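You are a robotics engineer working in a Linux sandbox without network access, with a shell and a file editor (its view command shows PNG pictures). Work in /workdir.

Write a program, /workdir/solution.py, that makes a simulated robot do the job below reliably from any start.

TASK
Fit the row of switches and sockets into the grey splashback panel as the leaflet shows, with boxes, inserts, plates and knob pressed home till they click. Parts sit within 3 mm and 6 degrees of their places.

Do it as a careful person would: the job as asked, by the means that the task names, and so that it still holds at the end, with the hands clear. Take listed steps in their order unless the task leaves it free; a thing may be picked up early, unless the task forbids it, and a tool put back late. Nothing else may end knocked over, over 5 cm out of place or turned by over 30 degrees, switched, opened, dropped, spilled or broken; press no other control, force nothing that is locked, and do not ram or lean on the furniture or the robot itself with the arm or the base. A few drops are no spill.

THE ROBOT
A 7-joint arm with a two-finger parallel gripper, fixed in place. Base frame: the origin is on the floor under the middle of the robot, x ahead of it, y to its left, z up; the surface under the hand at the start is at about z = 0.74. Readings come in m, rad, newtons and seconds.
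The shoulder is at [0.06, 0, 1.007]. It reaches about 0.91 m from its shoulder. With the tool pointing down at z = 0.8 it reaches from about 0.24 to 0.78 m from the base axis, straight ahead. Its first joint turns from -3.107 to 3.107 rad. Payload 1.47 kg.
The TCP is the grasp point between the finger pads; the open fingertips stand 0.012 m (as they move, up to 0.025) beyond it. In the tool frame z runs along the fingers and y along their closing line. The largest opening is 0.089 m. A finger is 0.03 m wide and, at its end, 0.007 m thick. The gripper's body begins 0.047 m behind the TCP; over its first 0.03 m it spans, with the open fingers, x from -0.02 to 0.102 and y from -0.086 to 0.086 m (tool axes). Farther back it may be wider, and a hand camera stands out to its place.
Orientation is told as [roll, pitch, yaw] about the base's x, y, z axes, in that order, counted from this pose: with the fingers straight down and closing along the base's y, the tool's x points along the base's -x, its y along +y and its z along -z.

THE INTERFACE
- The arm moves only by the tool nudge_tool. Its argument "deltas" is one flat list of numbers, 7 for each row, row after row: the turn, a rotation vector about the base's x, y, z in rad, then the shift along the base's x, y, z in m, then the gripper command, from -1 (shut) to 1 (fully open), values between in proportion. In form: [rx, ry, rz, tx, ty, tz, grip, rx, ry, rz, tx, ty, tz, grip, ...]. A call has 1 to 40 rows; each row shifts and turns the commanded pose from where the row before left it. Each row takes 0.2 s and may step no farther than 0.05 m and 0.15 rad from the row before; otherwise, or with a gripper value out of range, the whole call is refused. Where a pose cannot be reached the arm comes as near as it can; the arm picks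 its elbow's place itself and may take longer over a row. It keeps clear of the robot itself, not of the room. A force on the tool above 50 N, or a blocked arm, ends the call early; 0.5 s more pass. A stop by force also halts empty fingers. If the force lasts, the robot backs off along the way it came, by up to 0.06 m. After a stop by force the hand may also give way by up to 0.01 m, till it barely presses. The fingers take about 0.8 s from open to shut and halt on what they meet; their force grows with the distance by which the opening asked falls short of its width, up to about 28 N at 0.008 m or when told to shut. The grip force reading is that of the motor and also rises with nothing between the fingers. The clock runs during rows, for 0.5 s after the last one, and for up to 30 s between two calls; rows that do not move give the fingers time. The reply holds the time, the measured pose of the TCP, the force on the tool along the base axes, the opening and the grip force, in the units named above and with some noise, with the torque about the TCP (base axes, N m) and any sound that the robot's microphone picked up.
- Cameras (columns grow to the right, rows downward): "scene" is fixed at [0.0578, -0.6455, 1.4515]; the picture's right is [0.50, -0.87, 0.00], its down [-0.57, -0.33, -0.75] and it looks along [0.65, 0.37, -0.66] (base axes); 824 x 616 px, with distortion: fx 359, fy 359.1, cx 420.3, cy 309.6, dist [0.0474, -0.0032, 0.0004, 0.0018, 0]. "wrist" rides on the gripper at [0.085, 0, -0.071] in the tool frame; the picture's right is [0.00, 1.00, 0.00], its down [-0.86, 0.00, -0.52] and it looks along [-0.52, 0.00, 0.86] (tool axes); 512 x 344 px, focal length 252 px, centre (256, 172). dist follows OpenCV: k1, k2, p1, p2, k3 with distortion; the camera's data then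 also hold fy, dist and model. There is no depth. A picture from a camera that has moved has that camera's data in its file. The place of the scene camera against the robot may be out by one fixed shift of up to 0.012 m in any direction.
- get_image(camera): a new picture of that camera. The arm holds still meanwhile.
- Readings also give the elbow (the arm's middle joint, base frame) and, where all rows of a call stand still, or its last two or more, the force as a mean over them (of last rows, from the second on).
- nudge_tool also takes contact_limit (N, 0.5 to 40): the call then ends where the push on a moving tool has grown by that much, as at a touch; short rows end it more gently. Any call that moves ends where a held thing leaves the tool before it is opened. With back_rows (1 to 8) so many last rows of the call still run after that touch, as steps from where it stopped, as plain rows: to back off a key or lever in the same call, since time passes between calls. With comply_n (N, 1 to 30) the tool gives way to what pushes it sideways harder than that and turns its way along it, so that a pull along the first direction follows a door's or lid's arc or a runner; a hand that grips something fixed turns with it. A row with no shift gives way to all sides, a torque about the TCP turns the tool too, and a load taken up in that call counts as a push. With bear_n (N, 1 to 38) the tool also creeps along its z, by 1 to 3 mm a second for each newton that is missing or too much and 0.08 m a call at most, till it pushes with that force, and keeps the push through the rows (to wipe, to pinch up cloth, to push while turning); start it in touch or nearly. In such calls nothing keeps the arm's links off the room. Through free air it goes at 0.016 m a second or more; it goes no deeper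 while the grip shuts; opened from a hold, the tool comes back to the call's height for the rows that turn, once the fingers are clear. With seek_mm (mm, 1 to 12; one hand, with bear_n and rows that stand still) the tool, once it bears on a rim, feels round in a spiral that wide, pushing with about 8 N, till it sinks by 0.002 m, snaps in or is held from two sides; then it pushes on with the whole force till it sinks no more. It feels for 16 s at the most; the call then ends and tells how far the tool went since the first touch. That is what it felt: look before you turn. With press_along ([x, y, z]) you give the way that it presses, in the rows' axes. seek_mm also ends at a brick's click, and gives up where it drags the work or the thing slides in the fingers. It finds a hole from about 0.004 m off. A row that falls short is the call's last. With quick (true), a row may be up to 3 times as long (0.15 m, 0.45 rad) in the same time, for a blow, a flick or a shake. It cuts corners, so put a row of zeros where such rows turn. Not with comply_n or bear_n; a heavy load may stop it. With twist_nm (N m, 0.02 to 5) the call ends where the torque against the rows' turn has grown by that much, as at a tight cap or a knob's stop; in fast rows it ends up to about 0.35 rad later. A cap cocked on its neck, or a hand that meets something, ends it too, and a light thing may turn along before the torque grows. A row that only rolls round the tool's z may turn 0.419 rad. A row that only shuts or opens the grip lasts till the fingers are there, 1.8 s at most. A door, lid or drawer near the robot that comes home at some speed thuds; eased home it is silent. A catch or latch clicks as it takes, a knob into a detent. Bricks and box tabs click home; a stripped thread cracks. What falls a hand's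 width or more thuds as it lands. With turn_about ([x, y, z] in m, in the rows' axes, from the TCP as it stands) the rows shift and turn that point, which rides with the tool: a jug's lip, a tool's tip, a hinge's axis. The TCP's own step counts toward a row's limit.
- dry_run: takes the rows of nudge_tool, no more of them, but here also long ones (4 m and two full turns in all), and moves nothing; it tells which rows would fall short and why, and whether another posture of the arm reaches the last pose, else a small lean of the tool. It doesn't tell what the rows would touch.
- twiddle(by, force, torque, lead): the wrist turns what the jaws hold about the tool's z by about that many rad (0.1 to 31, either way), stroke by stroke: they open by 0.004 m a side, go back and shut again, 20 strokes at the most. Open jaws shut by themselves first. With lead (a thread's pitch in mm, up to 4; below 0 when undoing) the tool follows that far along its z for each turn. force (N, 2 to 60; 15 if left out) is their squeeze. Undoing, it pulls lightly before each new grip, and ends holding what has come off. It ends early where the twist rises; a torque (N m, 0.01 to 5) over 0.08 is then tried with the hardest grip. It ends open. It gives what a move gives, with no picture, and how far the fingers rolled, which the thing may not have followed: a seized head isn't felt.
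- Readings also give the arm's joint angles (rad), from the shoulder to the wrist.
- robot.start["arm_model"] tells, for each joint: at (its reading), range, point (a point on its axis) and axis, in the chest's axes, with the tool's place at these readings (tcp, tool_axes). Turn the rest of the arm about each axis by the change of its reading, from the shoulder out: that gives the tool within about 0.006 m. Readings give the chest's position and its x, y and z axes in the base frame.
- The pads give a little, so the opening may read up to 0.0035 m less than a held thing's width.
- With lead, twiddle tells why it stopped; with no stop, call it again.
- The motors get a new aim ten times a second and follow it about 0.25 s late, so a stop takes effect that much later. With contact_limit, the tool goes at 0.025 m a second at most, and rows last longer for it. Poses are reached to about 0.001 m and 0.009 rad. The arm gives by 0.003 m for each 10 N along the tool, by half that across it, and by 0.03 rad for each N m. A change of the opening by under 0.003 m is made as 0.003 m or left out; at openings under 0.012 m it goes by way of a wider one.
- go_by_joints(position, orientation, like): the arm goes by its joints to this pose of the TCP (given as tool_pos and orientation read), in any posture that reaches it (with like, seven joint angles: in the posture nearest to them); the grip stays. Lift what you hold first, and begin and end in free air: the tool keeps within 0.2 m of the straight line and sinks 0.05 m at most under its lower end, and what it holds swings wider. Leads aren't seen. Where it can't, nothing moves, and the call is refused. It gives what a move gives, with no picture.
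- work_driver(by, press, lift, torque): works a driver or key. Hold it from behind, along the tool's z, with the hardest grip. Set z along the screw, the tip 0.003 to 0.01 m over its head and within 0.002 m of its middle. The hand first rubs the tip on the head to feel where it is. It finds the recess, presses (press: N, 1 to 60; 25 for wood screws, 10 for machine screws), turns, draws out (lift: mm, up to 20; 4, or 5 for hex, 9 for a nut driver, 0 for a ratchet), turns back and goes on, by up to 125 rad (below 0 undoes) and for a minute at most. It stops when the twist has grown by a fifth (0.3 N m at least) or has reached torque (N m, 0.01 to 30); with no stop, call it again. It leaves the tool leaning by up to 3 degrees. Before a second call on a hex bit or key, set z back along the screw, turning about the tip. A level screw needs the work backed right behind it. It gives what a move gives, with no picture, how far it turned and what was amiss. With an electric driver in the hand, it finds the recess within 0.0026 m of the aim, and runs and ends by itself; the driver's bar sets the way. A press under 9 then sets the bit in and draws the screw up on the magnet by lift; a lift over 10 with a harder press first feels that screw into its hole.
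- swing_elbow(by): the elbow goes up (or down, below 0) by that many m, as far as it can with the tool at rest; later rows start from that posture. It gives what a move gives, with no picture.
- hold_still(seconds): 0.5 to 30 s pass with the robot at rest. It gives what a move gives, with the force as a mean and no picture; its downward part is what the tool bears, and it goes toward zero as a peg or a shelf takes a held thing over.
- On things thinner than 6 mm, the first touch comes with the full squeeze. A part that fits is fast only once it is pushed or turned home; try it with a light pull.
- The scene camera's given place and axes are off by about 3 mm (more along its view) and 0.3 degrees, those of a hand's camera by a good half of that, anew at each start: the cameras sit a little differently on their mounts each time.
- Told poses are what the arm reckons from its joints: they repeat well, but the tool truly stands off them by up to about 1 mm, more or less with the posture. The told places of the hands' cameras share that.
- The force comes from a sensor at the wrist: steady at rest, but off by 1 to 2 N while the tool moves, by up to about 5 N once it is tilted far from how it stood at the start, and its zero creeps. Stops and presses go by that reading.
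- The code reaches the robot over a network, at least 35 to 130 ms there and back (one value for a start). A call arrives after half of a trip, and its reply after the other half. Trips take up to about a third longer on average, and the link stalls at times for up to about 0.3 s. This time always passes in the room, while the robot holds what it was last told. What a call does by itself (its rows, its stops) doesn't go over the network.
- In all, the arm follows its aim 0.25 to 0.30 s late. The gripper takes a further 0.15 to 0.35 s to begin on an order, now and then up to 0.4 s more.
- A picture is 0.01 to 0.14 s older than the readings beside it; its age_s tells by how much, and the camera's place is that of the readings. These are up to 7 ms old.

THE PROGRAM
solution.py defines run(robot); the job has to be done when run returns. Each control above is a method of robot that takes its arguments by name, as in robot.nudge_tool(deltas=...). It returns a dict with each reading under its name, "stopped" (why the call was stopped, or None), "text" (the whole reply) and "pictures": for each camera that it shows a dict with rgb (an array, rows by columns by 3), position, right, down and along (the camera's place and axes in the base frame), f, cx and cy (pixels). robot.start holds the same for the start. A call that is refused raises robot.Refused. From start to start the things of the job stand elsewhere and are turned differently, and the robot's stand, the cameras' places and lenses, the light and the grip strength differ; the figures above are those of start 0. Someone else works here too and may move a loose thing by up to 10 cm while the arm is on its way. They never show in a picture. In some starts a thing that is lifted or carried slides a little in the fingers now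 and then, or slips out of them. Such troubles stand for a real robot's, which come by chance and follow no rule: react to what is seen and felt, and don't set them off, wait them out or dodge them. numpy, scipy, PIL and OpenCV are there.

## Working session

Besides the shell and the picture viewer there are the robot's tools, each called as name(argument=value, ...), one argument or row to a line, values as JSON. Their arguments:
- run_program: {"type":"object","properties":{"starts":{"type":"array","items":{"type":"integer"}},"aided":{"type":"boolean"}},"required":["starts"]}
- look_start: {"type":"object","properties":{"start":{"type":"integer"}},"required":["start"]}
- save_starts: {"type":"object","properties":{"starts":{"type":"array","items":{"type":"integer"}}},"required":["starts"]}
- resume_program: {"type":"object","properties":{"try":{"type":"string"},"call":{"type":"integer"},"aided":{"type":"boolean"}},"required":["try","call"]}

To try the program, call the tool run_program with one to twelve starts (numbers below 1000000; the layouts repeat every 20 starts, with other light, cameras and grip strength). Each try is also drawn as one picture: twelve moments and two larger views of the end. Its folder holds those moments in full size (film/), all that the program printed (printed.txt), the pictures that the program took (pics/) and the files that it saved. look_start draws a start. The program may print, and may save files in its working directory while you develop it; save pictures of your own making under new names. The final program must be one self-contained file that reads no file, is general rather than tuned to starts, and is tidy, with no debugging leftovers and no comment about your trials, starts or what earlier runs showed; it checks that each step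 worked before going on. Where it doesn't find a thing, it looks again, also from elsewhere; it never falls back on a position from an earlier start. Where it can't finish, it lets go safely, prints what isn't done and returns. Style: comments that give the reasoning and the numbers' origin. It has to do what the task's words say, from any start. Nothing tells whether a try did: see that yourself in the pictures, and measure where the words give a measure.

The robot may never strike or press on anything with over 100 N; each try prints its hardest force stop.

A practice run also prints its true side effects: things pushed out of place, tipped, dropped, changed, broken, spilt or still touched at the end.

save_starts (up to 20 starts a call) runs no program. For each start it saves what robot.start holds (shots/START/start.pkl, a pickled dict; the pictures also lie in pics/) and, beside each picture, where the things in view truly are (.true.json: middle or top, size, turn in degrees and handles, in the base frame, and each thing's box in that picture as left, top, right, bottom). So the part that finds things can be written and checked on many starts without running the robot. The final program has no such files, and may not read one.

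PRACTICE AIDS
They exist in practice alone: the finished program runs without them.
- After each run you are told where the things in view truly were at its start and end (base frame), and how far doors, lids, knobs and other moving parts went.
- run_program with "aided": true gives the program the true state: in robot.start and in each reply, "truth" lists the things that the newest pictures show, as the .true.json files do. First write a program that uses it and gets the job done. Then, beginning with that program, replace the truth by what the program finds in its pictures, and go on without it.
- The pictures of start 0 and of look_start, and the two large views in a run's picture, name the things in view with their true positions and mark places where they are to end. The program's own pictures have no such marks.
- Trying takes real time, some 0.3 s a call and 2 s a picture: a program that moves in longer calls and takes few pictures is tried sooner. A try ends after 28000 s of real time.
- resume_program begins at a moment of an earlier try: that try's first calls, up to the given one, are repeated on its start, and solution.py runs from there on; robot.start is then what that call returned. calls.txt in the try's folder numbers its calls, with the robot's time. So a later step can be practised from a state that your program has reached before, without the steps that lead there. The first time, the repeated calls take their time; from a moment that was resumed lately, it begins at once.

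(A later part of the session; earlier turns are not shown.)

```bash
cd /workdir && cat src/40_bench.py src/50_handle.py
```

```text
# ---------------------------------------------------------------------------------------------
# The bench: what lies where, and how to move the hand over it.
# ---------------------------------------------------------------------------------------------
GROUPS = [[BOX], *[[kind] for kind in INSERTS], [FRAME], PLATES, [KNOB]]    # by shared outline
SURE = 0.7                  # paint splashes on the bench score up to 0.6, parts mostly over 0.8


class Bench:
    def __init__(self, robot):
        self.robot, self.arm = robot, Arm(robot)
        self.gains, self.mount = None, np.zeros(6)
        self.panel = self.leaflet = self.ground = None
        self.loose, self.fitted = [], []
        self.last_seen = {}             # for each kind, where to look first if it goes missing
        self.held = None                # the part in the fingers, in the tool's axes,
        self.hold = 0.0                 # and the opening at which they halted on it
        self.surveys = 0

    def look(self):
        picture = self.robot.get_image(camera="wrist")["pictures"]["wrist"]
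        gains = white_balance([picture]) if self.gains is None else self.gains
        return View(picture, (self.arm.p, self.arm.R), self.arm.opening, gains, self.mount)

    def look_down(self, az, r):
        """A picture from 0.36 m above the bench; this lean turns the camera straight down."""
        self.travel(*from_polar(np.array([az, r, TABLE + 0.3, 0.0, -0.5, 0.0])))
        return self.look()

    def still_wanted(self, kind):
        return (4 if kind is BOX else 1) - sum(thing.kind is kind for thing in self.fitted)

    def candidates(self, kind):
        return sorted((t for t in self.loose if t.kind is kind), key=lambda t: -t.score)

    def obstacles(self, but=None):
        """All that stands on the bench; of doubtful sightings only as many as there are parts."""
        loose = [thing for group in GROUPS for kind in group
                 for thing in self.candidates(kind)[:self.still_wanted(kind)]]
        return [thing for thing in [self.panel, self.leaflet, *self.fitted, *loose]
                if thing is not None and thing is not but]

    def clearance(self, points, obstacles):
        return min(thing.distance(points).min() for thing in obstacles)

    def body(self):
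        points, held = hand_points(self.arm.opening), self.held
        return np.vstack([points, held.corners(), held.corners(held.kind.height)]) if held else points

    def route(self, p, R, bulge):
        """Poses along an arc to p, R, drawn in by `bulge`, each as low as clears what is under
        it.  An empty hand stays above all loose parts, in case one has been moved."""
        start, end, body = to_polar(*self.arm.aim), to_polar(p, R), self.body()
        change = np.abs(end - start)
        length = np.hypot(change[0] * max(start[1], end[1]), change[1]) + 2 * bulge
        turn = np.linalg.norm(change[3:5]) + abs((end - start)[[0, 5]].sum())
        n = int(max(length / (0.035 if self.held is None else 0.02), turn / 0.13)) + 1
        stations = np.linspace(start, end, n + 1)
        stations[:, 1] -= bulge * np.sin(np.linspace(0, np.pi, n + 1))
        poses = [from_polar(c) for c in stations]
        points = np.array([q + body @ axes.T for q, axes in poses])
        floor = np.full(points.shape[:2], TABLE + (0.075 if self.held is None else 0.045))
        for thing in self.obstacles(but=self.leaflet):
            near = flat_distance(thing.local(points), thing.kind.half) < 0.03
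            floor[near] = np.maximum(floor[near], thing.p[2] + thing.kind.height + 0.012)
        heights = stations[:, 2] + np.maximum((floor - points[..., 2]).max(1), 0)
        apart = np.abs(np.subtract.outer(np.arange(n + 1), np.arange(n + 1)))
        heights = (heights - 0.015 * apart).max(1)          # climb ahead of what is high
        return [(at_height(q, z), axes) for (q, axes), z in zip(poses, heights)]

    def travel(self, p, R):
        """Up, over and down to p, R, keeping off the leaflet."""
        if self.held is None and self.arm.wound:
            self.arm.unwind()
        body = self.body()

        def room(route):
            points = np.array([q + body @ axes.T for q, axes in route[1:-1] or route])
            return self.leaflet.distance(points).min() if self.leaflet else 1.0

        routes = [self.route(p, R, 0.0)]
        for bulge in (0.03, 0.07, 0.12):
            if room(routes[-1]) < 0.015:
                routes.append(self.route(p, R, bulge))
        arrived = self.arm.follow(max(routes, key=room) + [(p, R)])
        self.check_hold()
        if not arrived:
            raise Trouble("the arm was stopped on its way")

    def check_hold(self):
        arm = self.arm
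        if self.held is None or abs(arm.opening - self.hold) < 0.0055:
            return
        arm.wait(1.0)
        if 0.003 < arm.opening < self.hold:
            # The fingers have caught it again, at some thinner place higher up.
            self.held.p, self.hold = self.held.p + 0.025 * UP, arm.opening
            raise Trouble(f"the {self.held.kind.name} has slid down in the fingers")
        thing, self.held = self.held.moved(arm.p, arm.R), None
        self.last_seen[thing.kind.face_up] = thing.p
        arm.rise(0.03)
        log('DROP at', self.panel.local(thing.p) * 1e3)
        raise Trouble(f"the {thing.kind.name} has slipped out of the fingers")

    def measure_panel(self):
        """Finds the panel and the leaflet, and calibrates the camera on the panel."""
        arm = self.arm
        arm.unwind()
        ahead = azimuth(arm.p)
        for r, turn in product((0.5, 0.6, 0.42), (0.0, -0.4, 0.4, -0.8, 0.8, -1.2, 1.2, -1.6, 1.6)):
            self.panel = find_panel(self.look_down(ahead + turn, r))
            if self.panel:
                break
        else:
            raise Trouble("the panel is not to be seen")
        for r in (0.55, 0.62, 0.68):
            view = self.look_down(azimuth(self.panel.p), r)
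            panel = self.panel = find_panel(view) or self.panel
            self.leaflet = find_leaflet(view, panel)
            if self.leaflet:
                break

        # Views from three sides part the mount's errors from the panel's place; one that leans
        # and one from nearer by part its shift from its turn.
        back, views = panel.yaw + np.pi / 2, []
        for turn, lean, distance in ((0.0, 0.35, 0.25), (1.57, 0.0, 0.27), (0.0, 0.0, 0.27),
                                     (-1.57, 0.0, 0.27), (0.0, 0.0, 0.2)):
            R = tool_axes(back + turn, lean)
            p = panel.p + PANEL_HEIGHT * UP - R @ (distance * CAMERA_ALONG + CAMERA_AT)
            if reachable(p, R):
                self.travel(p, R)
                views.append(self.look())

        # A light touch on the board gives its height as the arm reckons it.
        arm.set_opening(0.0)
        self.travel(panel.world([0.0, -0.052, PANEL_HEIGHT + 0.012 + tip_length(0.0)]),
                    tool_axes(back))
        if arm.feel_down(0.02) or abs(arm.tip_height - TABLE - PANEL_HEIGHT) > 0.005:
            raise Trouble("the panel is not where it was seen")
        panel.p[2] = arm.tip_height - PANEL_HEIGHT
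        arm.rise(0.02)
        self.mount = calibrate(views, panel)
        self.gains = white_balance([view.picture for view in views])

    def survey(self):
        """Looks over the whole bench, each time from other places."""
        self.arm.set_opening(MAX_OPENING)
        turns = azimuth(self.panel.p) + 0.42 * np.arange(-2, 3) + (0, 0.2, -0.2)[self.surveys % 3]
        near = (0.5, 0.44, 0.55)[self.surveys % 3]
        self.surveys += 1
        for r, azimuths in ((near, turns), (0.66, turns[::-1])):
            for az in azimuths:
                view = self.look_down(az, r)
                self.notice(view, view.at, 0.36)
        if self.ground is None:         # wherever a part has lain there is bench to put one on
            self.ground = Delaunay(np.vstack([t.corners() if t is self.panel else t.p
                                              for t in self.obstacles(but=self.leaflet)])[:, :2])

    def off_ground(self, points):
        return self.ground.find_simplex(points[..., :2]) < 0

    def look_around(self, p):
        self.arm.set_opening(MAX_OPENING)
        return self.notice(self.look_down(azimuth(p), np.clip(radius(p), 0.36, 0.68)), p, 0.2)

    def notice(self, view, centre, span):
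        """Brings the list of loose parts up to date round `centre`; gives those seen now."""
        seen = [thing for group in GROUPS if any(map(self.still_wanted, group))
                for thing in view.find(group, centre, span, self.panel.p[2], [self.panel])
                if self.still_wanted(thing.kind) and thing.score > 0.35
                and not (self.leaflet and self.leaflet.distance(thing.p) < 0)]
        for old in self.loose:
            # What is not found again where it should be in plain sight becomes doubtful.
            if (np.abs(old.p - centre)[:2].max() < span - 0.04
                    and view.sees(old.corners(old.kind.height), [self.panel]).all()):
                old.match *= 0.6
        for thing in sorted(seen, key=lambda t: -t.score):
            clash = [old for old in self.loose
                     if min(old.distance(thing.p), thing.distance(old.p)) < 0.005]
            if all(old.score < thing.score + 0.3 * (old.kind is thing.kind) for old in clash):
                self.loose = [old for old in self.loose if old not in clash] + [thing]
                if thing.score > SURE:
                    self.last_seen[thing.kind] = thing.p
        self.loose = [thing for thing in self.loose if thing.score > 0.15]
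        return [thing for thing in seen if thing in self.loose]


# ---------------------------------------------------------------------------------------------
# Gripping.  A part is fitted from an upright grip.  One that lies out of reach of that, or too
# near something else, is first taken with a leaning or off-centre grip and laid on a free spot.
# ---------------------------------------------------------------------------------------------
HOVER = 0.09                # the last look at a part is from this far above its grip
TURNING = -0.5              # gripped with this lean, camera down, a part can be stood on its edge
Grasp = namedtuple("Grasp", "p R opening upright inside")


class Handler(Bench):
    def fitting_axes(self, held, goal):
        """The tool's axes that bring a held part to `goal`, the least twisted of those in reach."""
        if held.kind.round:
            level = rot(np.cross(held.R[:, 2], -UP))        # undoes a tilt in the fingers
            options = [tool_axes(self.panel.yaw + np.pi / 2) @ level]
        else:
            options = [goal.R @ rot_z(2 * np.pi * way / held.kind.ways) @ held.R.T
                       for way in range(held.kind.ways)]
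        options = [(abs(to_polar(goal.p, R)[5]), R) for R in options]
        twist, R = min(options, key=lambda option: option[0])
        return R if twist < TWIST_LIMIT - 0.3 else None

    def grip_pose(self, thing, heading, lean, shift):
        """Where the pads cover the part's middle (moved by `shift`) with their lowest corner at
        the height that the kind allows.  Heading and lean count in the part's own axes."""
        kind, R = thing.kind, tool_axes(heading, lean)
        low = kind.fit.tips if lean == 0 or kind in INSERTS else kind.fit.tips / 2 + 0.001
        depth = kind.outlines[-1 if kind.face_down else 0].top - low
        slope, side = np.tan(abs(lean)) + 1e-6, 1.0 if lean >= 0 else -1.0
        inward = (min(depth / slope, 0.03 * np.cos(lean)) - depth * slope) / 2
        corner = (shift - side * inward) * unit(heading) + low * UP
        return thing.world(corner - R @ [-side * 0.015, 0.0, tip_length(kind.fit.width)]), thing.R @ R

    def plan_grasp(self, thing, goal=None):
        """The best free grip on a part, or None; without a `goal`, one just to move it."""
        kind, width = thing.kind, thing.kind.fit.width
        obstacles = [o for o in self.obstacles(but=thing) if o.distance(thing.p) < 0.25]
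        if kind.round:
            headings = azimuth(thing.p) - thing.yaw + np.arange(-11, 12) / 4
            skews, shifts = [0.0], [0.0, 0.007]
        else:
            headings = np.arange(np.pi / 2, 2.4 * np.pi, kind.repeats)
            skews, shifts = [0.0, 0.15, -0.15, 0.3, -0.3], [0.0, 0.007, 0.014]
        shifts = shifts + [-shift for shift in shifts[1:]]
        for upright in (True, False) if goal else (False,):
            best, least, inside = None, np.inf, upright and kind is BOX
            openings = [BOX_ENTRY] if inside else [width + 0.016, width + 0.008]
            hands = [hand_points(BOX_HOLD if inside else opening) for opening in openings]
            for heading, skew, lean, shift in product(
                    headings, [0.0] if upright else skews,
                    [0.0] if upright else np.arange(-5, 8) * 0.14, [0.0] if inside else shifts):
                p, R = self.grip_pose(thing, heading + skew, lean, shift)
                if inside:
                    p = thing.p + (kind.fit.pad + tip_length(BOX_ENTRY)) * UP
                cost = (2 * np.arccos(min(-R[2, 2], 1.0)) + 4 * abs(skew) + 60 * abs(shift)
                        + 0.2 * abs(to_polar(p, R)[5]) + 4 * (kind.face_down and lean > TURNING))
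                if cost > least or not (reachable(p, R) and reachable(p + 0.07 * UP, R)):
                    continue
                if upright:
                    fitting = self.fitting_axes(thing.seen_from(p, R), goal)
                    if fitting is None or abs(shift) > 0.01:
                        continue
                    cost += 0.2 * abs(to_polar(goal.p, fitting)[5])
                if goal:    # the part should not be hidden behind the panel in the last look at it
                    cost += 1.5 * np.mean(screened(thing.corners(), p + HOVER * UP + R @ CAMERA_AT,
                                                   self.panel))
                for opening, hand in zip(openings, hands):
                    points = p + hand @ R.T
                    room = min([0.012] + [o.distance(points).min() for o in obstacles])
                    total = cost + 120 * (0.012 - room) + 75 * (openings[0] - opening)
                    if (room > 0.002 and total < least and points[:, 2].min() > TABLE - 0.004
                            and points[-40:, 2].min() > TABLE + 0.012):
                        best, least = Grasp(p, R, opening, upright, inside), total
            if best:
                return best
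        return None

    def drag(self, path, heading, turn=0.0):
        """Drags a part along `path`, which lies on its top, with the shut fingers."""
        arm = self.arm
        arm.set_opening(0.0)
        self.travel(path[0] + (0.062 + tip_length(0.0)) * UP, tool_axes(heading - turn / 2))
        if not arm.feel_down(0.07, step=0.004) and abs(arm.tip_height - path[0][2]) < 0.009:
            arm.bear([np.zeros(6)] * 2 + [np.r_[turn * UP / len(path), step]
                                          for step in np.diff(path, axis=0)], 4.0)
        arm.rise(0.065, step=0.02)

    def make_room(self, thing):
        """Drags a part that cannot be gripped where it lies a little way into the open."""
        obstacles, top = self.obstacles(but=thing), thing.kind.outlines[0].top * UP
        ways = [np.linspace(0, 0.04, 11)[:, None] * unit(a) for a in np.arange(0, 2 * np.pi, 0.3)]

        def merit(way):
            room = [self.clearance(thing.corners() + shift, obstacles) for shift in way[1:]]
            return min(room) + room[-1] - 0.1 * self.off_ground(thing.p + way[-1])

        way = max(ways, key=merit)
        self.drag(thing.p + top + way, azimuth(thing.p))
        thing.p = thing.p + way[-1]

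    def approach(self, thing, goal):
        """Goes over a part and looks at it again, until the grip suits what is seen.  Gives the
        part and the grip, or None if it is not there."""
        grasp = self.plan_grasp(thing, goal)
        for _ in range(4):
            if grasp is None:
                self.make_room(thing)
                self.look_around(thing.p)
                return None
            self.arm.set_opening(MAX_OPENING)
            self.travel(grasp.p + HOVER * UP, grasp.R)
            seen = [t for t in self.notice(self.look(), thing.p, 0.16) if t.kind is thing.kind]
            if not seen:
                self.loose = [t for t in self.loose if t is not thing]
                return None
            thing = max(seen, key=lambda t: t.score - 3 * np.linalg.norm(t.p - thing.p))
            last, grasp = grasp, self.plan_grasp(thing, goal)
            if grasp and thing.score > 0.55 and np.linalg.norm(grasp.p - last.p) < 0.03:
                return thing, grasp
        self.loose.remove(thing)
        return None

    def grip(self, thing, grasp):
        """Lowers the fingers round or into the part, moves them onto it and checks the hold."""
        arm, name = self.arm, thing.kind.name
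        width, asked = (BOX_HOLD, BOX_SPREAD) if grasp.inside else (thing.kind.fit.width, 0.0)
        arm.set_opening(grasp.opening)
        self.travel(grasp.p + 0.055 * (UP - grasp.R[2, 1] * grasp.R[:, 1]), grasp.R)
        if arm.line(grasp.p + 0.003 * grasp.inside * UP, step=0.005, contact_limit=6.0):
            if grasp.inside:
                arm.feel_down(0.006, step=0.002)
        if arm.p[2] > grasp.p[2] + 0.002:
            arm.rise(0.05)
            raise Trouble(f"the fingers met something on their way to the {name}")
        arm.set_opening(asked)
        if abs(arm.opening - width) > 0.005:
            arm.set_opening(grasp.opening if grasp.inside else max(grasp.opening, arm.opening + 0.006))
            arm.rise(0.05)
            raise Trouble(f"the fingers did not take the {name} as they should")
        self.loose = [t for t in self.loose if t is not thing]
        # The fingers centre the part and square it up.
        held = thing.seen_from(arm.p, arm.R)
        held.p[1] = 0.0
        if grasp.inside:
            held.p[0] = 0.0
        if not thing.kind.round:
            side = max(*held.R.T[:2], *-held.R.T[:2], key=lambda axis: axis[1])
            held.R = rot(np.cross(side, [0.0, 1.0, 0.0])) @ held.R
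        self.held, self.hold = held, arm.opening

    def let_go(self):
        """Takes the fingers off the part and draws them back; gives the part."""
        arm = self.arm
        thing, self.held = self.held.moved(arm.p, arm.R), None
        inside = thing.kind is BOX and self.hold < 0.05
        arm.set_opening(BOX_ENTRY if inside else min(arm.opening + 0.008, MAX_OPENING))
        arm.line(arm.aim[0] - (0.045 if inside else 0.03) * arm.aim[1][:, 2], step=0.01)
        return thing

    def set_down(self, stances):
        """Lowers the held part onto the nearest spot with room round it for an upright grip, and
        gives that spot.  `stances` are the tool's axes to choose from, as if straight ahead."""
        arm, held, obstacles, body = self.arm, self.held, self.obstacles(), self.body()
        half, here = np.ones(2) * held.kind.half, held.moved(arm.p, arm.R).p
        spine = (half[0] - half[1]) * np.linspace(-1, 1, 7)[:, None]    # for the long frame
        spots = ground_grid(self.panel.p, 0.7, 0.02, self.panel.p[2]).reshape(-1, 3)
        options = [(spot, rot_z(azimuth(spot)) @ stance) for spot in spots[~self.off_ground(spots)]
                   if radius(spot) < 0.69 for stance in stances]
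        lines = np.array([spot + spine * at_height(R[:, 1], 0.0) for spot, R in options])
        room = np.min([o.distance(lines) for o in obstacles], (0, 2)) - half[1]
        cost = (np.linalg.norm(lines[:, 3] - here, axis=1) - 8 * np.minimum(room, 0.055)
                + 0.001 * (np.arange(len(options)) % len(stances)))
        cost[(room < 0.01) | self.off_ground(lines[:, 1:-1]).any(1)] = np.inf
        for i in np.argsort(cost)[:np.isfinite(cost).sum()]:
            spot, R = options[i]
            p = at_height(spot - R @ held.p, spot[2] - (body @ R[2]).min())
            if (reachable(p, R) and reachable(p + 0.07 * UP, R)
                    and self.clearance(p + body @ R.T, obstacles) > 0.008):
                break
        else:
            raise Trouble(f"there is no free spot for the {held.kind.name}")
        self.travel(p + 0.012 * UP, R)
        arm.feel_down(0.045, limit=3.0)
        self.check_hold()
        self.last_seen[held.kind.face_up] = spot
        return spot

    def lay_aside(self):
        """Puts the held part down level on a free spot.  One that is face down is stood on its
        edge instead, with the hand leaning sideways, and then pushed over onto its back."""
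        arm, kind, up = self.arm, self.held.kind, self.held.R[:, 2]
        lean = np.arctan2(up[0], -up[2])
        turning = kind.face_down and lean < TURNING
        twists = (1.57, -1.57, 1.0, -1.0, 2.1, -2.1) if turning else (to_polar(*arm.aim)[5], 0.0)
        spot = self.set_down([tool_axes(twist, lean + turning * np.pi / 2) for twist in twists])
        thing = self.let_go()
        if turning:
            heading = np.arctan2(arm.R[1, 2], arm.R[0, 2])      # that is where its face looks
            top = spot + (2 * np.min(kind.half) - 0.014 + tip_length(0.0)) * UP
            arm.rise(0.08)
            arm.set_opening(0.0)
            self.travel(top + 0.04 * unit(heading) + 0.06 * UP, tool_axes(heading))
            arm.follow([(top + way * unit(heading), arm.aim[1]) for way in (0.04, -0.05)],
                       step=0.008)
            arm.rise(0.04)
        elif not kind.face_down:
            self.take_as_found(Thing(kind, spot, rot_z(thing.yaw)))

    def take_as_found(self, thing):
        thing.match = thing.likeness = thing.visible = 1.0
        self.loose.append(thing)

    def rescue(self, kind, place):
        """Looks from three sides for a part that has fallen or been knocked near `place`.  If it
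        does not lie face up on the bench, it is brought a step nearer to that."""
        self.arm.set_opening(MAX_OPENING)
        az, r = azimuth(place), radius(place)
        views = [self.look_down(az + aside / r, np.clip(r + out, 0.33, 0.68))
                 for aside, out in ((0.13, -0.1), (0.0, 0.03), (-0.13, -0.1))]
        for view in views:
            self.notice(view, place, 0.2)
        known = [t for t in self.obstacles() if t not in self.loose
                 or (t.kind is not kind and t.score > SURE)]
        stray = find_stray(views, kind, place, known, [self.panel])
        log('rescue', kind.name, stray and (stray.kind.name, round(stray.score, 2), self.panel.local(stray.p) * 1e3, np.degrees(np.arccos(stray.R[2, 2])), _err(stray)))
        self.last_seen.pop(kind, None)
        if stray is None:
            return
        self.loose = [t for t in self.loose if t in known or stray.distance(t.p) > 0.01]
        if stray.kind is kind and stray.R[2, 2] > 0.99 and stray.p[2] < self.panel.p[2] + 0.004:
            self.take_as_found(Thing(kind, at_height(stray.p, self.panel.p[2]), rot_z(stray.yaw)))
            return
        self.last_seen[kind] = stray.p
        grasp = self.plan_grasp(stray)
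        log('  grasp', grasp and (to_polar(grasp.p, grasp.R), grasp.opening * 1e3))
        if grasp is None:
            self.make_room(stray)
        else:
            self.grip(stray, grasp)
            self.lay_aside()

    def fetch(self, goal):
        """Ends with a part of the goal's kind in an upright grip."""
        kind, surveys = goal.kind, 0
        for _ in range(16):
            candidates = self.candidates(kind)[:self.still_wanted(kind)]
            if kind in self.last_seen and not any(t.score > SURE for t in candidates):
                self.rescue(kind, self.last_seen[kind])
            elif candidates:
                # Of the boxes, take the one nearest to the robot: that makes room for the others.
                found = self.approach(min(candidates, key=lambda t: radius(t.p) - t.score), goal)
                if found:
                    self.grip(*found)
                    if found[1].upright:
                        return
                    self.lay_aside()
            elif surveys < 2:
                surveys += 1
                self.survey()
            else:
                break
        raise Missing(f"the {kind.name} is not to be found")
```

```bash
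cd /workdir && cat src/55_cavity.py src/60_fit.py
```

```text
# ---------------------------------------------------------------------------------------------
# A plate may lie under the board, between the battens.  The open hand does not pass a hole, so
# the shut fingers drag the plate against the far batten and tip it up there, like a coin in a
# corner, till its edge stands in the hole and can be pinched.  Poses are told in the hole's
# cross-section: y toward that batten, z up from the bench, lean of the fingertips toward it.
# ---------------------------------------------------------------------------------------------
BATTEN = 0.047              # from the row's middle to a batten's inner face
FINGER = 0.0055             # a fingertip's thickness at its rounded end
PINCH = 0.018               # how far the fingers reach over the edge of a pinched plate
SCOPE = 0.014               # how far shut fingers on a plate can go from the hole's middle


def raised_edge(angle, thickness):
    """The middle of the free edge of a plate that is tipped up in the batten's corner."""
    along, across = np.array([-np.cos(angle), np.sin(angle)]), np.array([np.sin(angle), np.cos(angle)])
    return [BATTEN - thickness * np.sin(angle), 0.0] + 0.055 * along + thickness / 2 * across


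class Retriever(Handler):
    def view_into(self, hole):
        """A picture from straight above a hole, of which only the inside counts."""
        R = tool_axes(hole.yaw + np.pi / 2, 0.35)
        self.arm.set_opening(MAX_OPENING)
        self.travel(hole.world([0.0, -0.012, 0.185]) - R @ CAMERA_AT, R)
        view = self.look()
        for z in (0.045, PANEL_HEIGHT):
            rim = hole.world([at_height(0.0322 * unit(a), z) for a in np.arange(0, 2 * np.pi, 0.1)])
            view.clear *= cv2.fillConvexPoly(np.zeros_like(view.clear),
                                             np.round(view.project(rim)).astype(np.int32), 1.0)
        return view

    def plate_under(self, hole):
        """The plate that lies under a hole, or None.  The rim hides much of it, so it counts as
        there if nearly all of its outline that does show lies on edges."""
        view = self.view_into(hole)
        if view.colour_class(BOX.colour).sum() > 0.15 * view.clear.sum():
            raise Missing("a box lies under the board, and its flange is wider than the holes")
        rough = view.fit(view.place_near(PLATES[-1], hole.p, np.arange(0, np.pi / 2, 0.06), 0.038))
        plate = view.identify(rough, PLATES)
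        log('  under', plate.kind.name, plate.match, plate.visible, plate.likeness, hole.local(plate.p) * 1e3, _err(plate) if plate.match > 0.5 else '')
        return plate if plate.match > 0.75 * np.clip(plate.visible / 0.6, 0.6, 1.0) else None

    def hole_pose(self, hole, point, lean, aside=0.0):
        """The pose with the spot `aside` from the fingertips' middle, toward the batten, at y, z."""
        R = tool_axes(hole.yaw, lean, hole.yaw + np.pi / 2)
        return hole.world([0.0, *point]) + aside * R[:, 1] - tip_length(0.0) * R[:, 2], R

    def line_up(self, hole, plate):
        """Drags the plate a step toward its place against the batten; tells whether it was there
        already.  Twisted on the spot it would stay behind the fingers; while it slides to and fro
        it turns along easily."""
        q, askew = hole.local(plate.p)[:2], wrap(plate.yaw - hole.yaw, np.pi / 2)
        square = abs(q[0]) < 0.004 and abs(askew) < 0.08
        if square and q[1] > BATTEN - 0.0275 - 0.0045:
            return True
        # It is squared up first, and only then pushed against the batten, with some to spare.
        shift = np.array([-1.1 * q[0], (0.023 if square else 0.008) - q[1]])
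        sways = int(abs(askew) / 0.25 + 0.75)
        share = np.linspace(0, 1, 8 + 8 * sways)
        start = np.clip(np.clip(q, -SCOPE - shift, SCOPE - shift), -SCOPE, SCOPE)
        path = (start + np.outer(share, shift)
                + np.outer(np.sin(2 * np.pi * sways * share), [0.005, 0.0]))
        self.drag(hole.world(np.c_[np.clip(path, -SCOPE, SCOPE), np.full(len(path), 0.013)]),
                  hole.yaw + np.pi / 2, -askew)
        return False

    def arc(self, hole, thickness, first, last, rows, aside=FINGER):
        """Poses on the rising edge, between two stances of (plate's slope, lean) in degrees."""
        return [self.hole_pose(hole, raised_edge(angle, thickness), lean, aside)
                for angle, lean in np.radians(np.linspace(first, last, rows + 1))]

    def push_up(self, hole, thickness, first, last, rows, force):
        """Follows an arc while pushing along the plate; tells whether the plate still resists."""
        arm, poses = self.arm, self.arc(hole, thickness, first, last, rows)
        slope = max(np.radians(first[0] + last[0]) / 2 - 0.1, 0.0)
        if not arm.bear([np.r_[turn_between(a[1], b[1]), b[0] - a[0]] for a, b in zip(poses, poses[1:])],
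                        force, hole.R @ [0.0, np.cos(slope), -np.sin(slope)]):
            return False
        corner = hole.local(arm.p + arm.R @ [0.0, -FINGER, tip_length(0.0)])[1:]
        gap, angle = min((np.linalg.norm(corner - raised_edge(a, thickness)), a) for a in np.arange(0, 1.2, 0.01))
        log('   arc', last, corner * 1e3, 'gap %.1f angle %.0f' % (gap * 1e3, np.degrees(angle)), hole.R.T @ arm.force)
        return gap < 0.004 and np.linalg.norm(arm.force) > force / 2

    def tip_up(self, hole, thickness):
        """Tips the plate up by its near edge; tells whether it still stands against the fingers."""
        arm = self.arm
        arm.set_opening(0.0)
        self.travel(*self.hole_pose(hole, (0.0, 0.08), -0.14))
        arm.follow([self.hole_pose(hole, (-0.013, 0.04), -0.14),
                    self.hole_pose(hole, (-0.021, 0.024), -0.14)], step=0.012)
        for y, step in ((-0.021, 0.003), (-0.0165, 0.001)):
            arm.line(*self.hole_pose(hole, (y, thickness - 0.0045), -0.14), step=step,
                     contact_limit=4.0)
        arm.feel_down(0.006, step=0.001)    # a shoulder of the finger lands on the plate's top
        if (arm.tip_height > hole.p[2] + thickness - 0.003
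                or not self.push_up(hole, thickness, (0, -8), (0, -8), 4, 8.0)
                or not self.push_up(hole, thickness, (0, -8), (18, -6), 8, 8.0)):
            return False
        _st(self, "pushed")
        # Near 28 degrees the plate can jump in its corner, and shut fingers would take that as a
        # blow.  Opened, the far finger folds on its spring instead: it pushes with just 3 N.  The
        # hand keeps bearing while they open, or the plate falls.
        arm.ask_opening(0.016)
        arm.bear([np.zeros(6)] * 4, 4.0, hole.R @ [0.0, np.cos(0.25), -np.sin(0.25)])
        arm.wait(0.4); _st(self, 'soft')
        arm.follow(self.arc(hole, thickness, (18, -6), (19, -5), 1, 0.003)[1:]
                   + self.arc(hole, thickness, (28, -2), (44, 4), 2, 0.003)); _st(self, 'past')
        ok = arm.follow(self.arc(hole, thickness, (45, 8), (49, 26), 4, 0.003)); _st(self, 'leant')
        return ok

    def pinch(self, hole, thickness):
        """From the tipped-up plate to a pinch on its faces; tells whether that holds it.  The far
        finger stays on the edge while the near one swings in under it, 4 mm deep.  Opening wider
        then takes the far finger off, and the plate falls onto the near one."""
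        arm, foot = self.arm, np.array([BATTEN - 0.77 * thickness, 0.0])
        # 0.7 rad is as far as the hand can lean over the board.
        arm.follow([self.hole_pose(hole, foot + (-0.031, 0.0445), 0.7),
                    self.hole_pose(hole, foot + (-0.0285, 0.0453), 0.7)], step=0.003); _st(self, 'leaned')
        arm.set_opening(0.026); _st(self, 'released')
        arm.set_opening(thickness + 0.007)
        arm.line(*self.hole_pose(hole, foot + (-0.0258, 0.0422), 0.52), step=0.003); _st(self, 'back')
        arm.line(arm.aim[0] + 0.008 * arm.aim[1][:, 2], step=0.002, contact_limit=4.0); _st(self, 'advanced')
        arm.set_opening(0.0); _st(self, 'closed')
        return abs(arm.opening - thickness) < 0.004

    def draw_out(self, hole, kind):
        """Draws the pinched plate out along itself; tells whether it came."""
        arm, thickness = self.arm, kind.outlines[0].top
        clear = arm.aim[0] + hole.R @ [0.0, -0.005, 0.004]
        free = arm.follow([(clear, arm.aim[1]), (clear - 0.065 * arm.aim[1][:, 2], arm.aim[1])],
                          step=0.005, contact_limit=8.0); _st(self, 'drawn')
        if not free or abs(arm.opening - thickness) > 0.004:
            return False
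        self.held = Thing(kind, [0.0, -thickness / 2, tip_length(thickness) + 0.0275 - PINCH],
                          np.array([[-1.0, 0.0, 0.0], [0.0, 0.0, 1.0], [0.0, 1.0, 0.0]]))
        self.hold = arm.opening
        return True

    def lay_flat(self):
        """Stands the pinched plate on its far edge, with the hand leaning as far as is safe; the
        lower finger then lets the near edge down and slips out from under it."""
        arm, lean = self.arm, 0.8
        arm.rise(0.01)
        spot = self.set_down([tool_axes(twist, lean, twist + np.pi / 2) for twist in (0.0, -0.6)])
        self.held = None; _st(self, 'down')
        arm.set_opening(self.hold + 0.012)
        back = -at_height(arm.R[:, 2], 0.0) / np.sin(lean)
        low = arm.aim[0] + 0.018 * back - (arm.tip_height - spot[2] - 0.021) * UP
        arm.follow([(low, arm.aim[1]), (low + 0.015 * back, arm.aim[1])], step=0.004); _st(self, 'out')
        arm.rise(0.03)
        self.look_around(spot)

    def back_out(self):
        """Lets the plate fall back and takes the fingers out of the hole."""
        arm = self.arm
        self.held, arm.aim = None, (arm.p, arm.R)
        if arm.opening > 0.003:
            arm.set_opening(arm.opening + 0.005)
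        arm.line(arm.p - 0.03 * arm.R[:, 2], step=0.006)
        arm.set_opening(0.0)
        arm.rise(0.04)

    def clear_cavity(self):
        """Brings out what lies under the board, before the boxes shut the holes for good."""
        holes = [Thing(PANEL, self.panel.world([x, 0.0, 0.0]), self.panel.R) for x in SLOTS]
        for _ in range(50):
            plate = next(filter(None, map(self.plate_under, holes)), None)
            if plate is None:
                return
            holes.sort(key=lambda other: np.linalg.norm(other.p - plate.p))
            hole, thickness = holes[0], plate.kind.outlines[0].top
            if not self.line_up(hole, plate):
                continue
            _snap(self, 'tip_up')
            if (self.tip_up(hole, thickness) and self.pinch(hole, thickness)
                    and self.draw_out(hole, plate.kind)):
                log('ATTEMPT drawn')
                self.lay_flat()
            else:
                log('ATTEMPT failed')
                self.back_out()
        raise Missing(f"the {plate.kind.name} lies under the board and does not come out")
# ---------------------------------------------------------------------------------------------
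# Fitting.
# ---------------------------------------------------------------------------------------------
# The leaflet's steps in order, with each part's place in the row from left to right.
STEPS = [*[(BOX, x) for x in SLOTS], *zip(INSERTS, SLOTS), (FRAME, 0.0), *zip(PLATES, SLOTS),
         (KNOB, SLOTS[1])]


class Fitter(Retriever):
    def measure_held(self, goal):
        """Looks at the part in the fingers, in front of the row so that it stands out."""
        arm, kind = self.arm, self.held.kind
        held = Thing(CLOSE_UP.get(kind, kind), self.held.p, self.held.R)
        R = self.fitting_axes(held, goal)
        self.travel(goal.world([0.0, -0.09, 0.1 - kind.fit.seat]) - R @ held.p, R)
        view = self.look()
        view.show_between_fingers()

        def fitted(guess, shifts, turns, reaches):
            freedom = np.r_[np.abs(held.R.T) @ shifts, np.abs(held.R.T) @ turns]
            return view.fit(guess.moved(arm.p, arm.R), freedom, reaches=reaches)

        # Mostly it sits as it was gripped; else it has slid along the pads or turned between them.
        best = fitted(held, [0.0015, 0.0003, 0.0003], [0.005] * 3, (5, 4, 2.5, 1.5, 1.5))
        enough, pivot = best.match + 0.15, tip_length(arm.opening) * UP
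        for slid, pitch in product((0.0, 0.004), (0.0, 0.12, -0.12)):
            if best.match > 0.72:
                break
            guess = Thing(held.kind, held.p + slid * UP - pivot, held.R).moved(pivot, rot([0, pitch, 0]))
            thing = fitted(guess, [0.002, 0.0004, 0.0015], [0.01, 0.04, 0.01], (9, 6, 4, 2.5, 1.5, 1.5))
            if thing.match > max(best.match, enough):
                best = thing
        log('  match', best.match, enough - 0.15)
        if best.match > 0.45:
            self.held = Thing(kind, best.p, best.R).seen_from(arm.p, arm.R)
        return best.match > 0.45

    def lower_in(self, goal, spread):
        """Lowers the held part into its place; tells whether it went in.  The clearances are
        about 0.5 mm, and a push sideways would tip the part or unseat the one below.  So where
        it lands on the rim it is lifted and tried, lightly, at the next spot of a spiral."""
        arm, fit = self.arm, goal.kind.fit
        R = self.fitting_axes(self.held, goal)
        seated = goal.p - R @ self.held.p
        above = seated + (fit.rim + 0.002 - fit.seat) * UP

        def level():
            return arm.p[2] - seated[2] + fit.seat

        self.travel(above, R)
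        arm.settle(above, R)
        for n in range(1, 8):
            # After a touch the arm aims at where it was pushed to: going on follows a chamfer.
            before = np.inf
            while fit.release + 0.001 < level() < before - 0.0007:
                before = level()
                if before > fit.rim - 0.008:
                    arm.feel_down(before - max(fit.release, fit.rim - 0.01), step=0.001)
                else:
                    arm.feel_down(before - fit.release, limit=5.0, step=0.002)
                self.check_hold()
                log('   try', n, (goal.local(self.held.moved(arm.p, arm.R).p) + fit.seat * UP) * 1e3, turn_between(R, arm.R)[2] * 1e3)
            if level() < fit.caught:
                return True
            arm.follow([(at_height(arm.p, above[2]), arm.R),
                        (above + spread * np.sqrt(n / 6) * unit(2.4 * n), R)], step=0.01)
        arm.rise(0.01)
        return False

    def touch(self, pad, high):
        """Feels how far the face under the fingertips stands above `pad`.  A part that stands
        more than `high` has caught on an edge: it is rubbed about until it drops."""
        arm = self.arm
        arm.feel_down(arm.tip_height - pad[2] + 0.005, step=0.001 if self.held else 0.003)
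        for radius in (0.002, 0.003, 0.0045):
            log('  touch', (arm.tip_height - pad[2]) * 1e3)
            if arm.tip_height - pad[2] < high:
                break
            arm.rub(radius)
        return arm.tip_height - pad[2]

    def press_home(self, goal):
        """Presses on the part's middle, harder step by step, until it has clicked and so has
        anything under it that came loose.  Gives how high it then stands above its seat, and
        whether that is home: unlatched, a part stands 1.3 mm higher."""
        arm, fit = self.arm, goal.kind.fit
        wanted, before = sum(thing.kind is not FRAME for thing in {*self.fitted, goal}), arm.clicks
        pad = goal.world([0.0, 0.0, fit.pad])
        clear = goal.p[2] + goal.kind.height + 0.012
        if self.held is None:           # in a held box the fingertips are on its floor already
            arm.rise(max(clear - arm.tip_height, 0.0))
            arm.set_opening(fit.spread)
            arm.follow([(at_height(pad, arm.p[2]), arm.aim[1]),
                        (pad + (0.012 + tip_length(fit.spread)) * UP, arm.aim[1])], step=0.01)
        proud = self.touch(pad, 0.005 if self.held else 0.003)
        if -0.003 < proud < 0.008:
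            proud = arm.press((22.0, 30.0, 38.0), lambda: arm.clicks >= wanted) - pad[2]
        log('  proud', proud * 1e3, arm.clicks, wanted)
        if self.held is None:
            arm.rise(max(clear - arm.tip_height, 0.0))
        return proud, abs(proud) < (0.002 if arm.clicks >= min(wanted, before + 1) else 0.0006)

    def settle_frame(self, goal):
        """The frame has no catch: it drops over the inserts' metal plates, or else rests 4 mm
        higher on them.  Feels its ends in turn; tells whether both are down."""
        arm, down = self.arm, []
        arm.set_opening(0.0)
        for x in (-0.141, 0.141) * 3:
            pad = goal.world([x, 0.0, FRAME.height])
            self.travel(pad + (0.016 + tip_length(0.0)) * UP, tool_axes(goal.yaw + np.pi / 2))
            down.append(abs(self.touch(pad, 0.0014)) < 0.0014)
            arm.rise(0.015)
            if down[-2:] == [True, True]:
                return True
        return False

    def take_back(self, goal, proud):
        """Lifts a part that has not gone home off its place, to start afresh with it."""
        thing = Thing(goal.kind, goal.p + proud * UP, goal.R)
        heading = np.arctan2(self.arm.R[1, 0], self.arm.R[0, 0]) - goal.yaw
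        p, R = self.grip_pose(thing, heading, 0.0, 0.0)
        self.grip(thing, Grasp(p, R, goal.kind.fit.width + 0.009, True, False))
        self.arm.rise(0.02, step=0.004)

    def fit_part(self, goal):
        kind = goal.kind
        self.fetch(goal)
        # A part may slide in the fingers at any time, so it is measured anew for each search.
        for spread in (0.001, 0.0014, 0.002):
            if kind is not BOX:
                self.measure_held(goal)
            if self.lower_in(goal, spread):
                break
        else:
            raise Trouble(f"the {kind.name} does not go in")
        if kind is not BOX:
            self.let_go()
        if kind is FRAME:
            if not self.settle_frame(goal):
                raise Missing("the cover frame does not go down over the inserts")
        else:
            for _ in range(2):
                proud, home = self.press_home(goal)
                if home:
                    break
            else:
                if self.held is None:
                    self.take_back(goal, proud)
                raise Trouble(f"the {kind.name} did not click home")
            if self.held:
                self.let_go()
        self.fitted.append(goal)

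    def persist(self, step, *args):
        """Does a step, and starts it afresh whenever it goes wrong in a way that may be mended."""
        for _ in range(8):
            try:
                if self.held:
                    self.lay_aside()
                return step(*args)
            except Missing:
                raise
            except Trouble as trouble:
                print(trouble)
        raise Missing("giving up after eight attempts")

    def press_again(self):
        """Where a catch was heard to let go and not to take again, presses all of the row."""
        for goal in self.fitted[-len(PLATES) - 1:]:
            if self.arm.clicks < len(STEPS) - 1 and goal.kind is not PLATES[1]:
                self.travel(goal.p + 0.07 * UP, tool_axes(goal.yaw + np.pi / 2))
                self.press_home(goal)

    def do_job(self):
        if self.panel is None:
            self.persist(self.measure_panel)
            self.persist(self.survey)
            self.persist(self.clear_cavity)
        for kind, x in STEPS[len(self.fitted):]:
            self.persist(self.fit_part,
                         Thing(kind, self.panel.world([x, 0.0, kind.fit.seat]), self.panel.R))
        self.persist(self.press_again)

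    def withdraw(self):
        """Puts down whatever is still held and lifts the hand clear."""
        arm = self.arm
        arm.wait(0.2)
        try:
            if self.held:
                self.lay_aside()
        except Trouble:
            if self.held:
                arm.feel_down(arm.tip_height - TABLE)
                self.let_go()
        arm.rise(max(TABLE + 0.2 - arm.p[2], 0.0))
        arm.set_opening(MAX_OPENING)


def run(robot):
    fitter = Fitter(robot)
    try:
        fitter.do_job()
    except (Trouble, robot.Refused) as trouble:
        print(trouble)
    fitter.withdraw()
    left = [kind.name for kind, _ in STEPS[len(fitter.fitted):]]
    print("Not fitted: " + ", ".join(left) if left else "All parts are fitted.")
```

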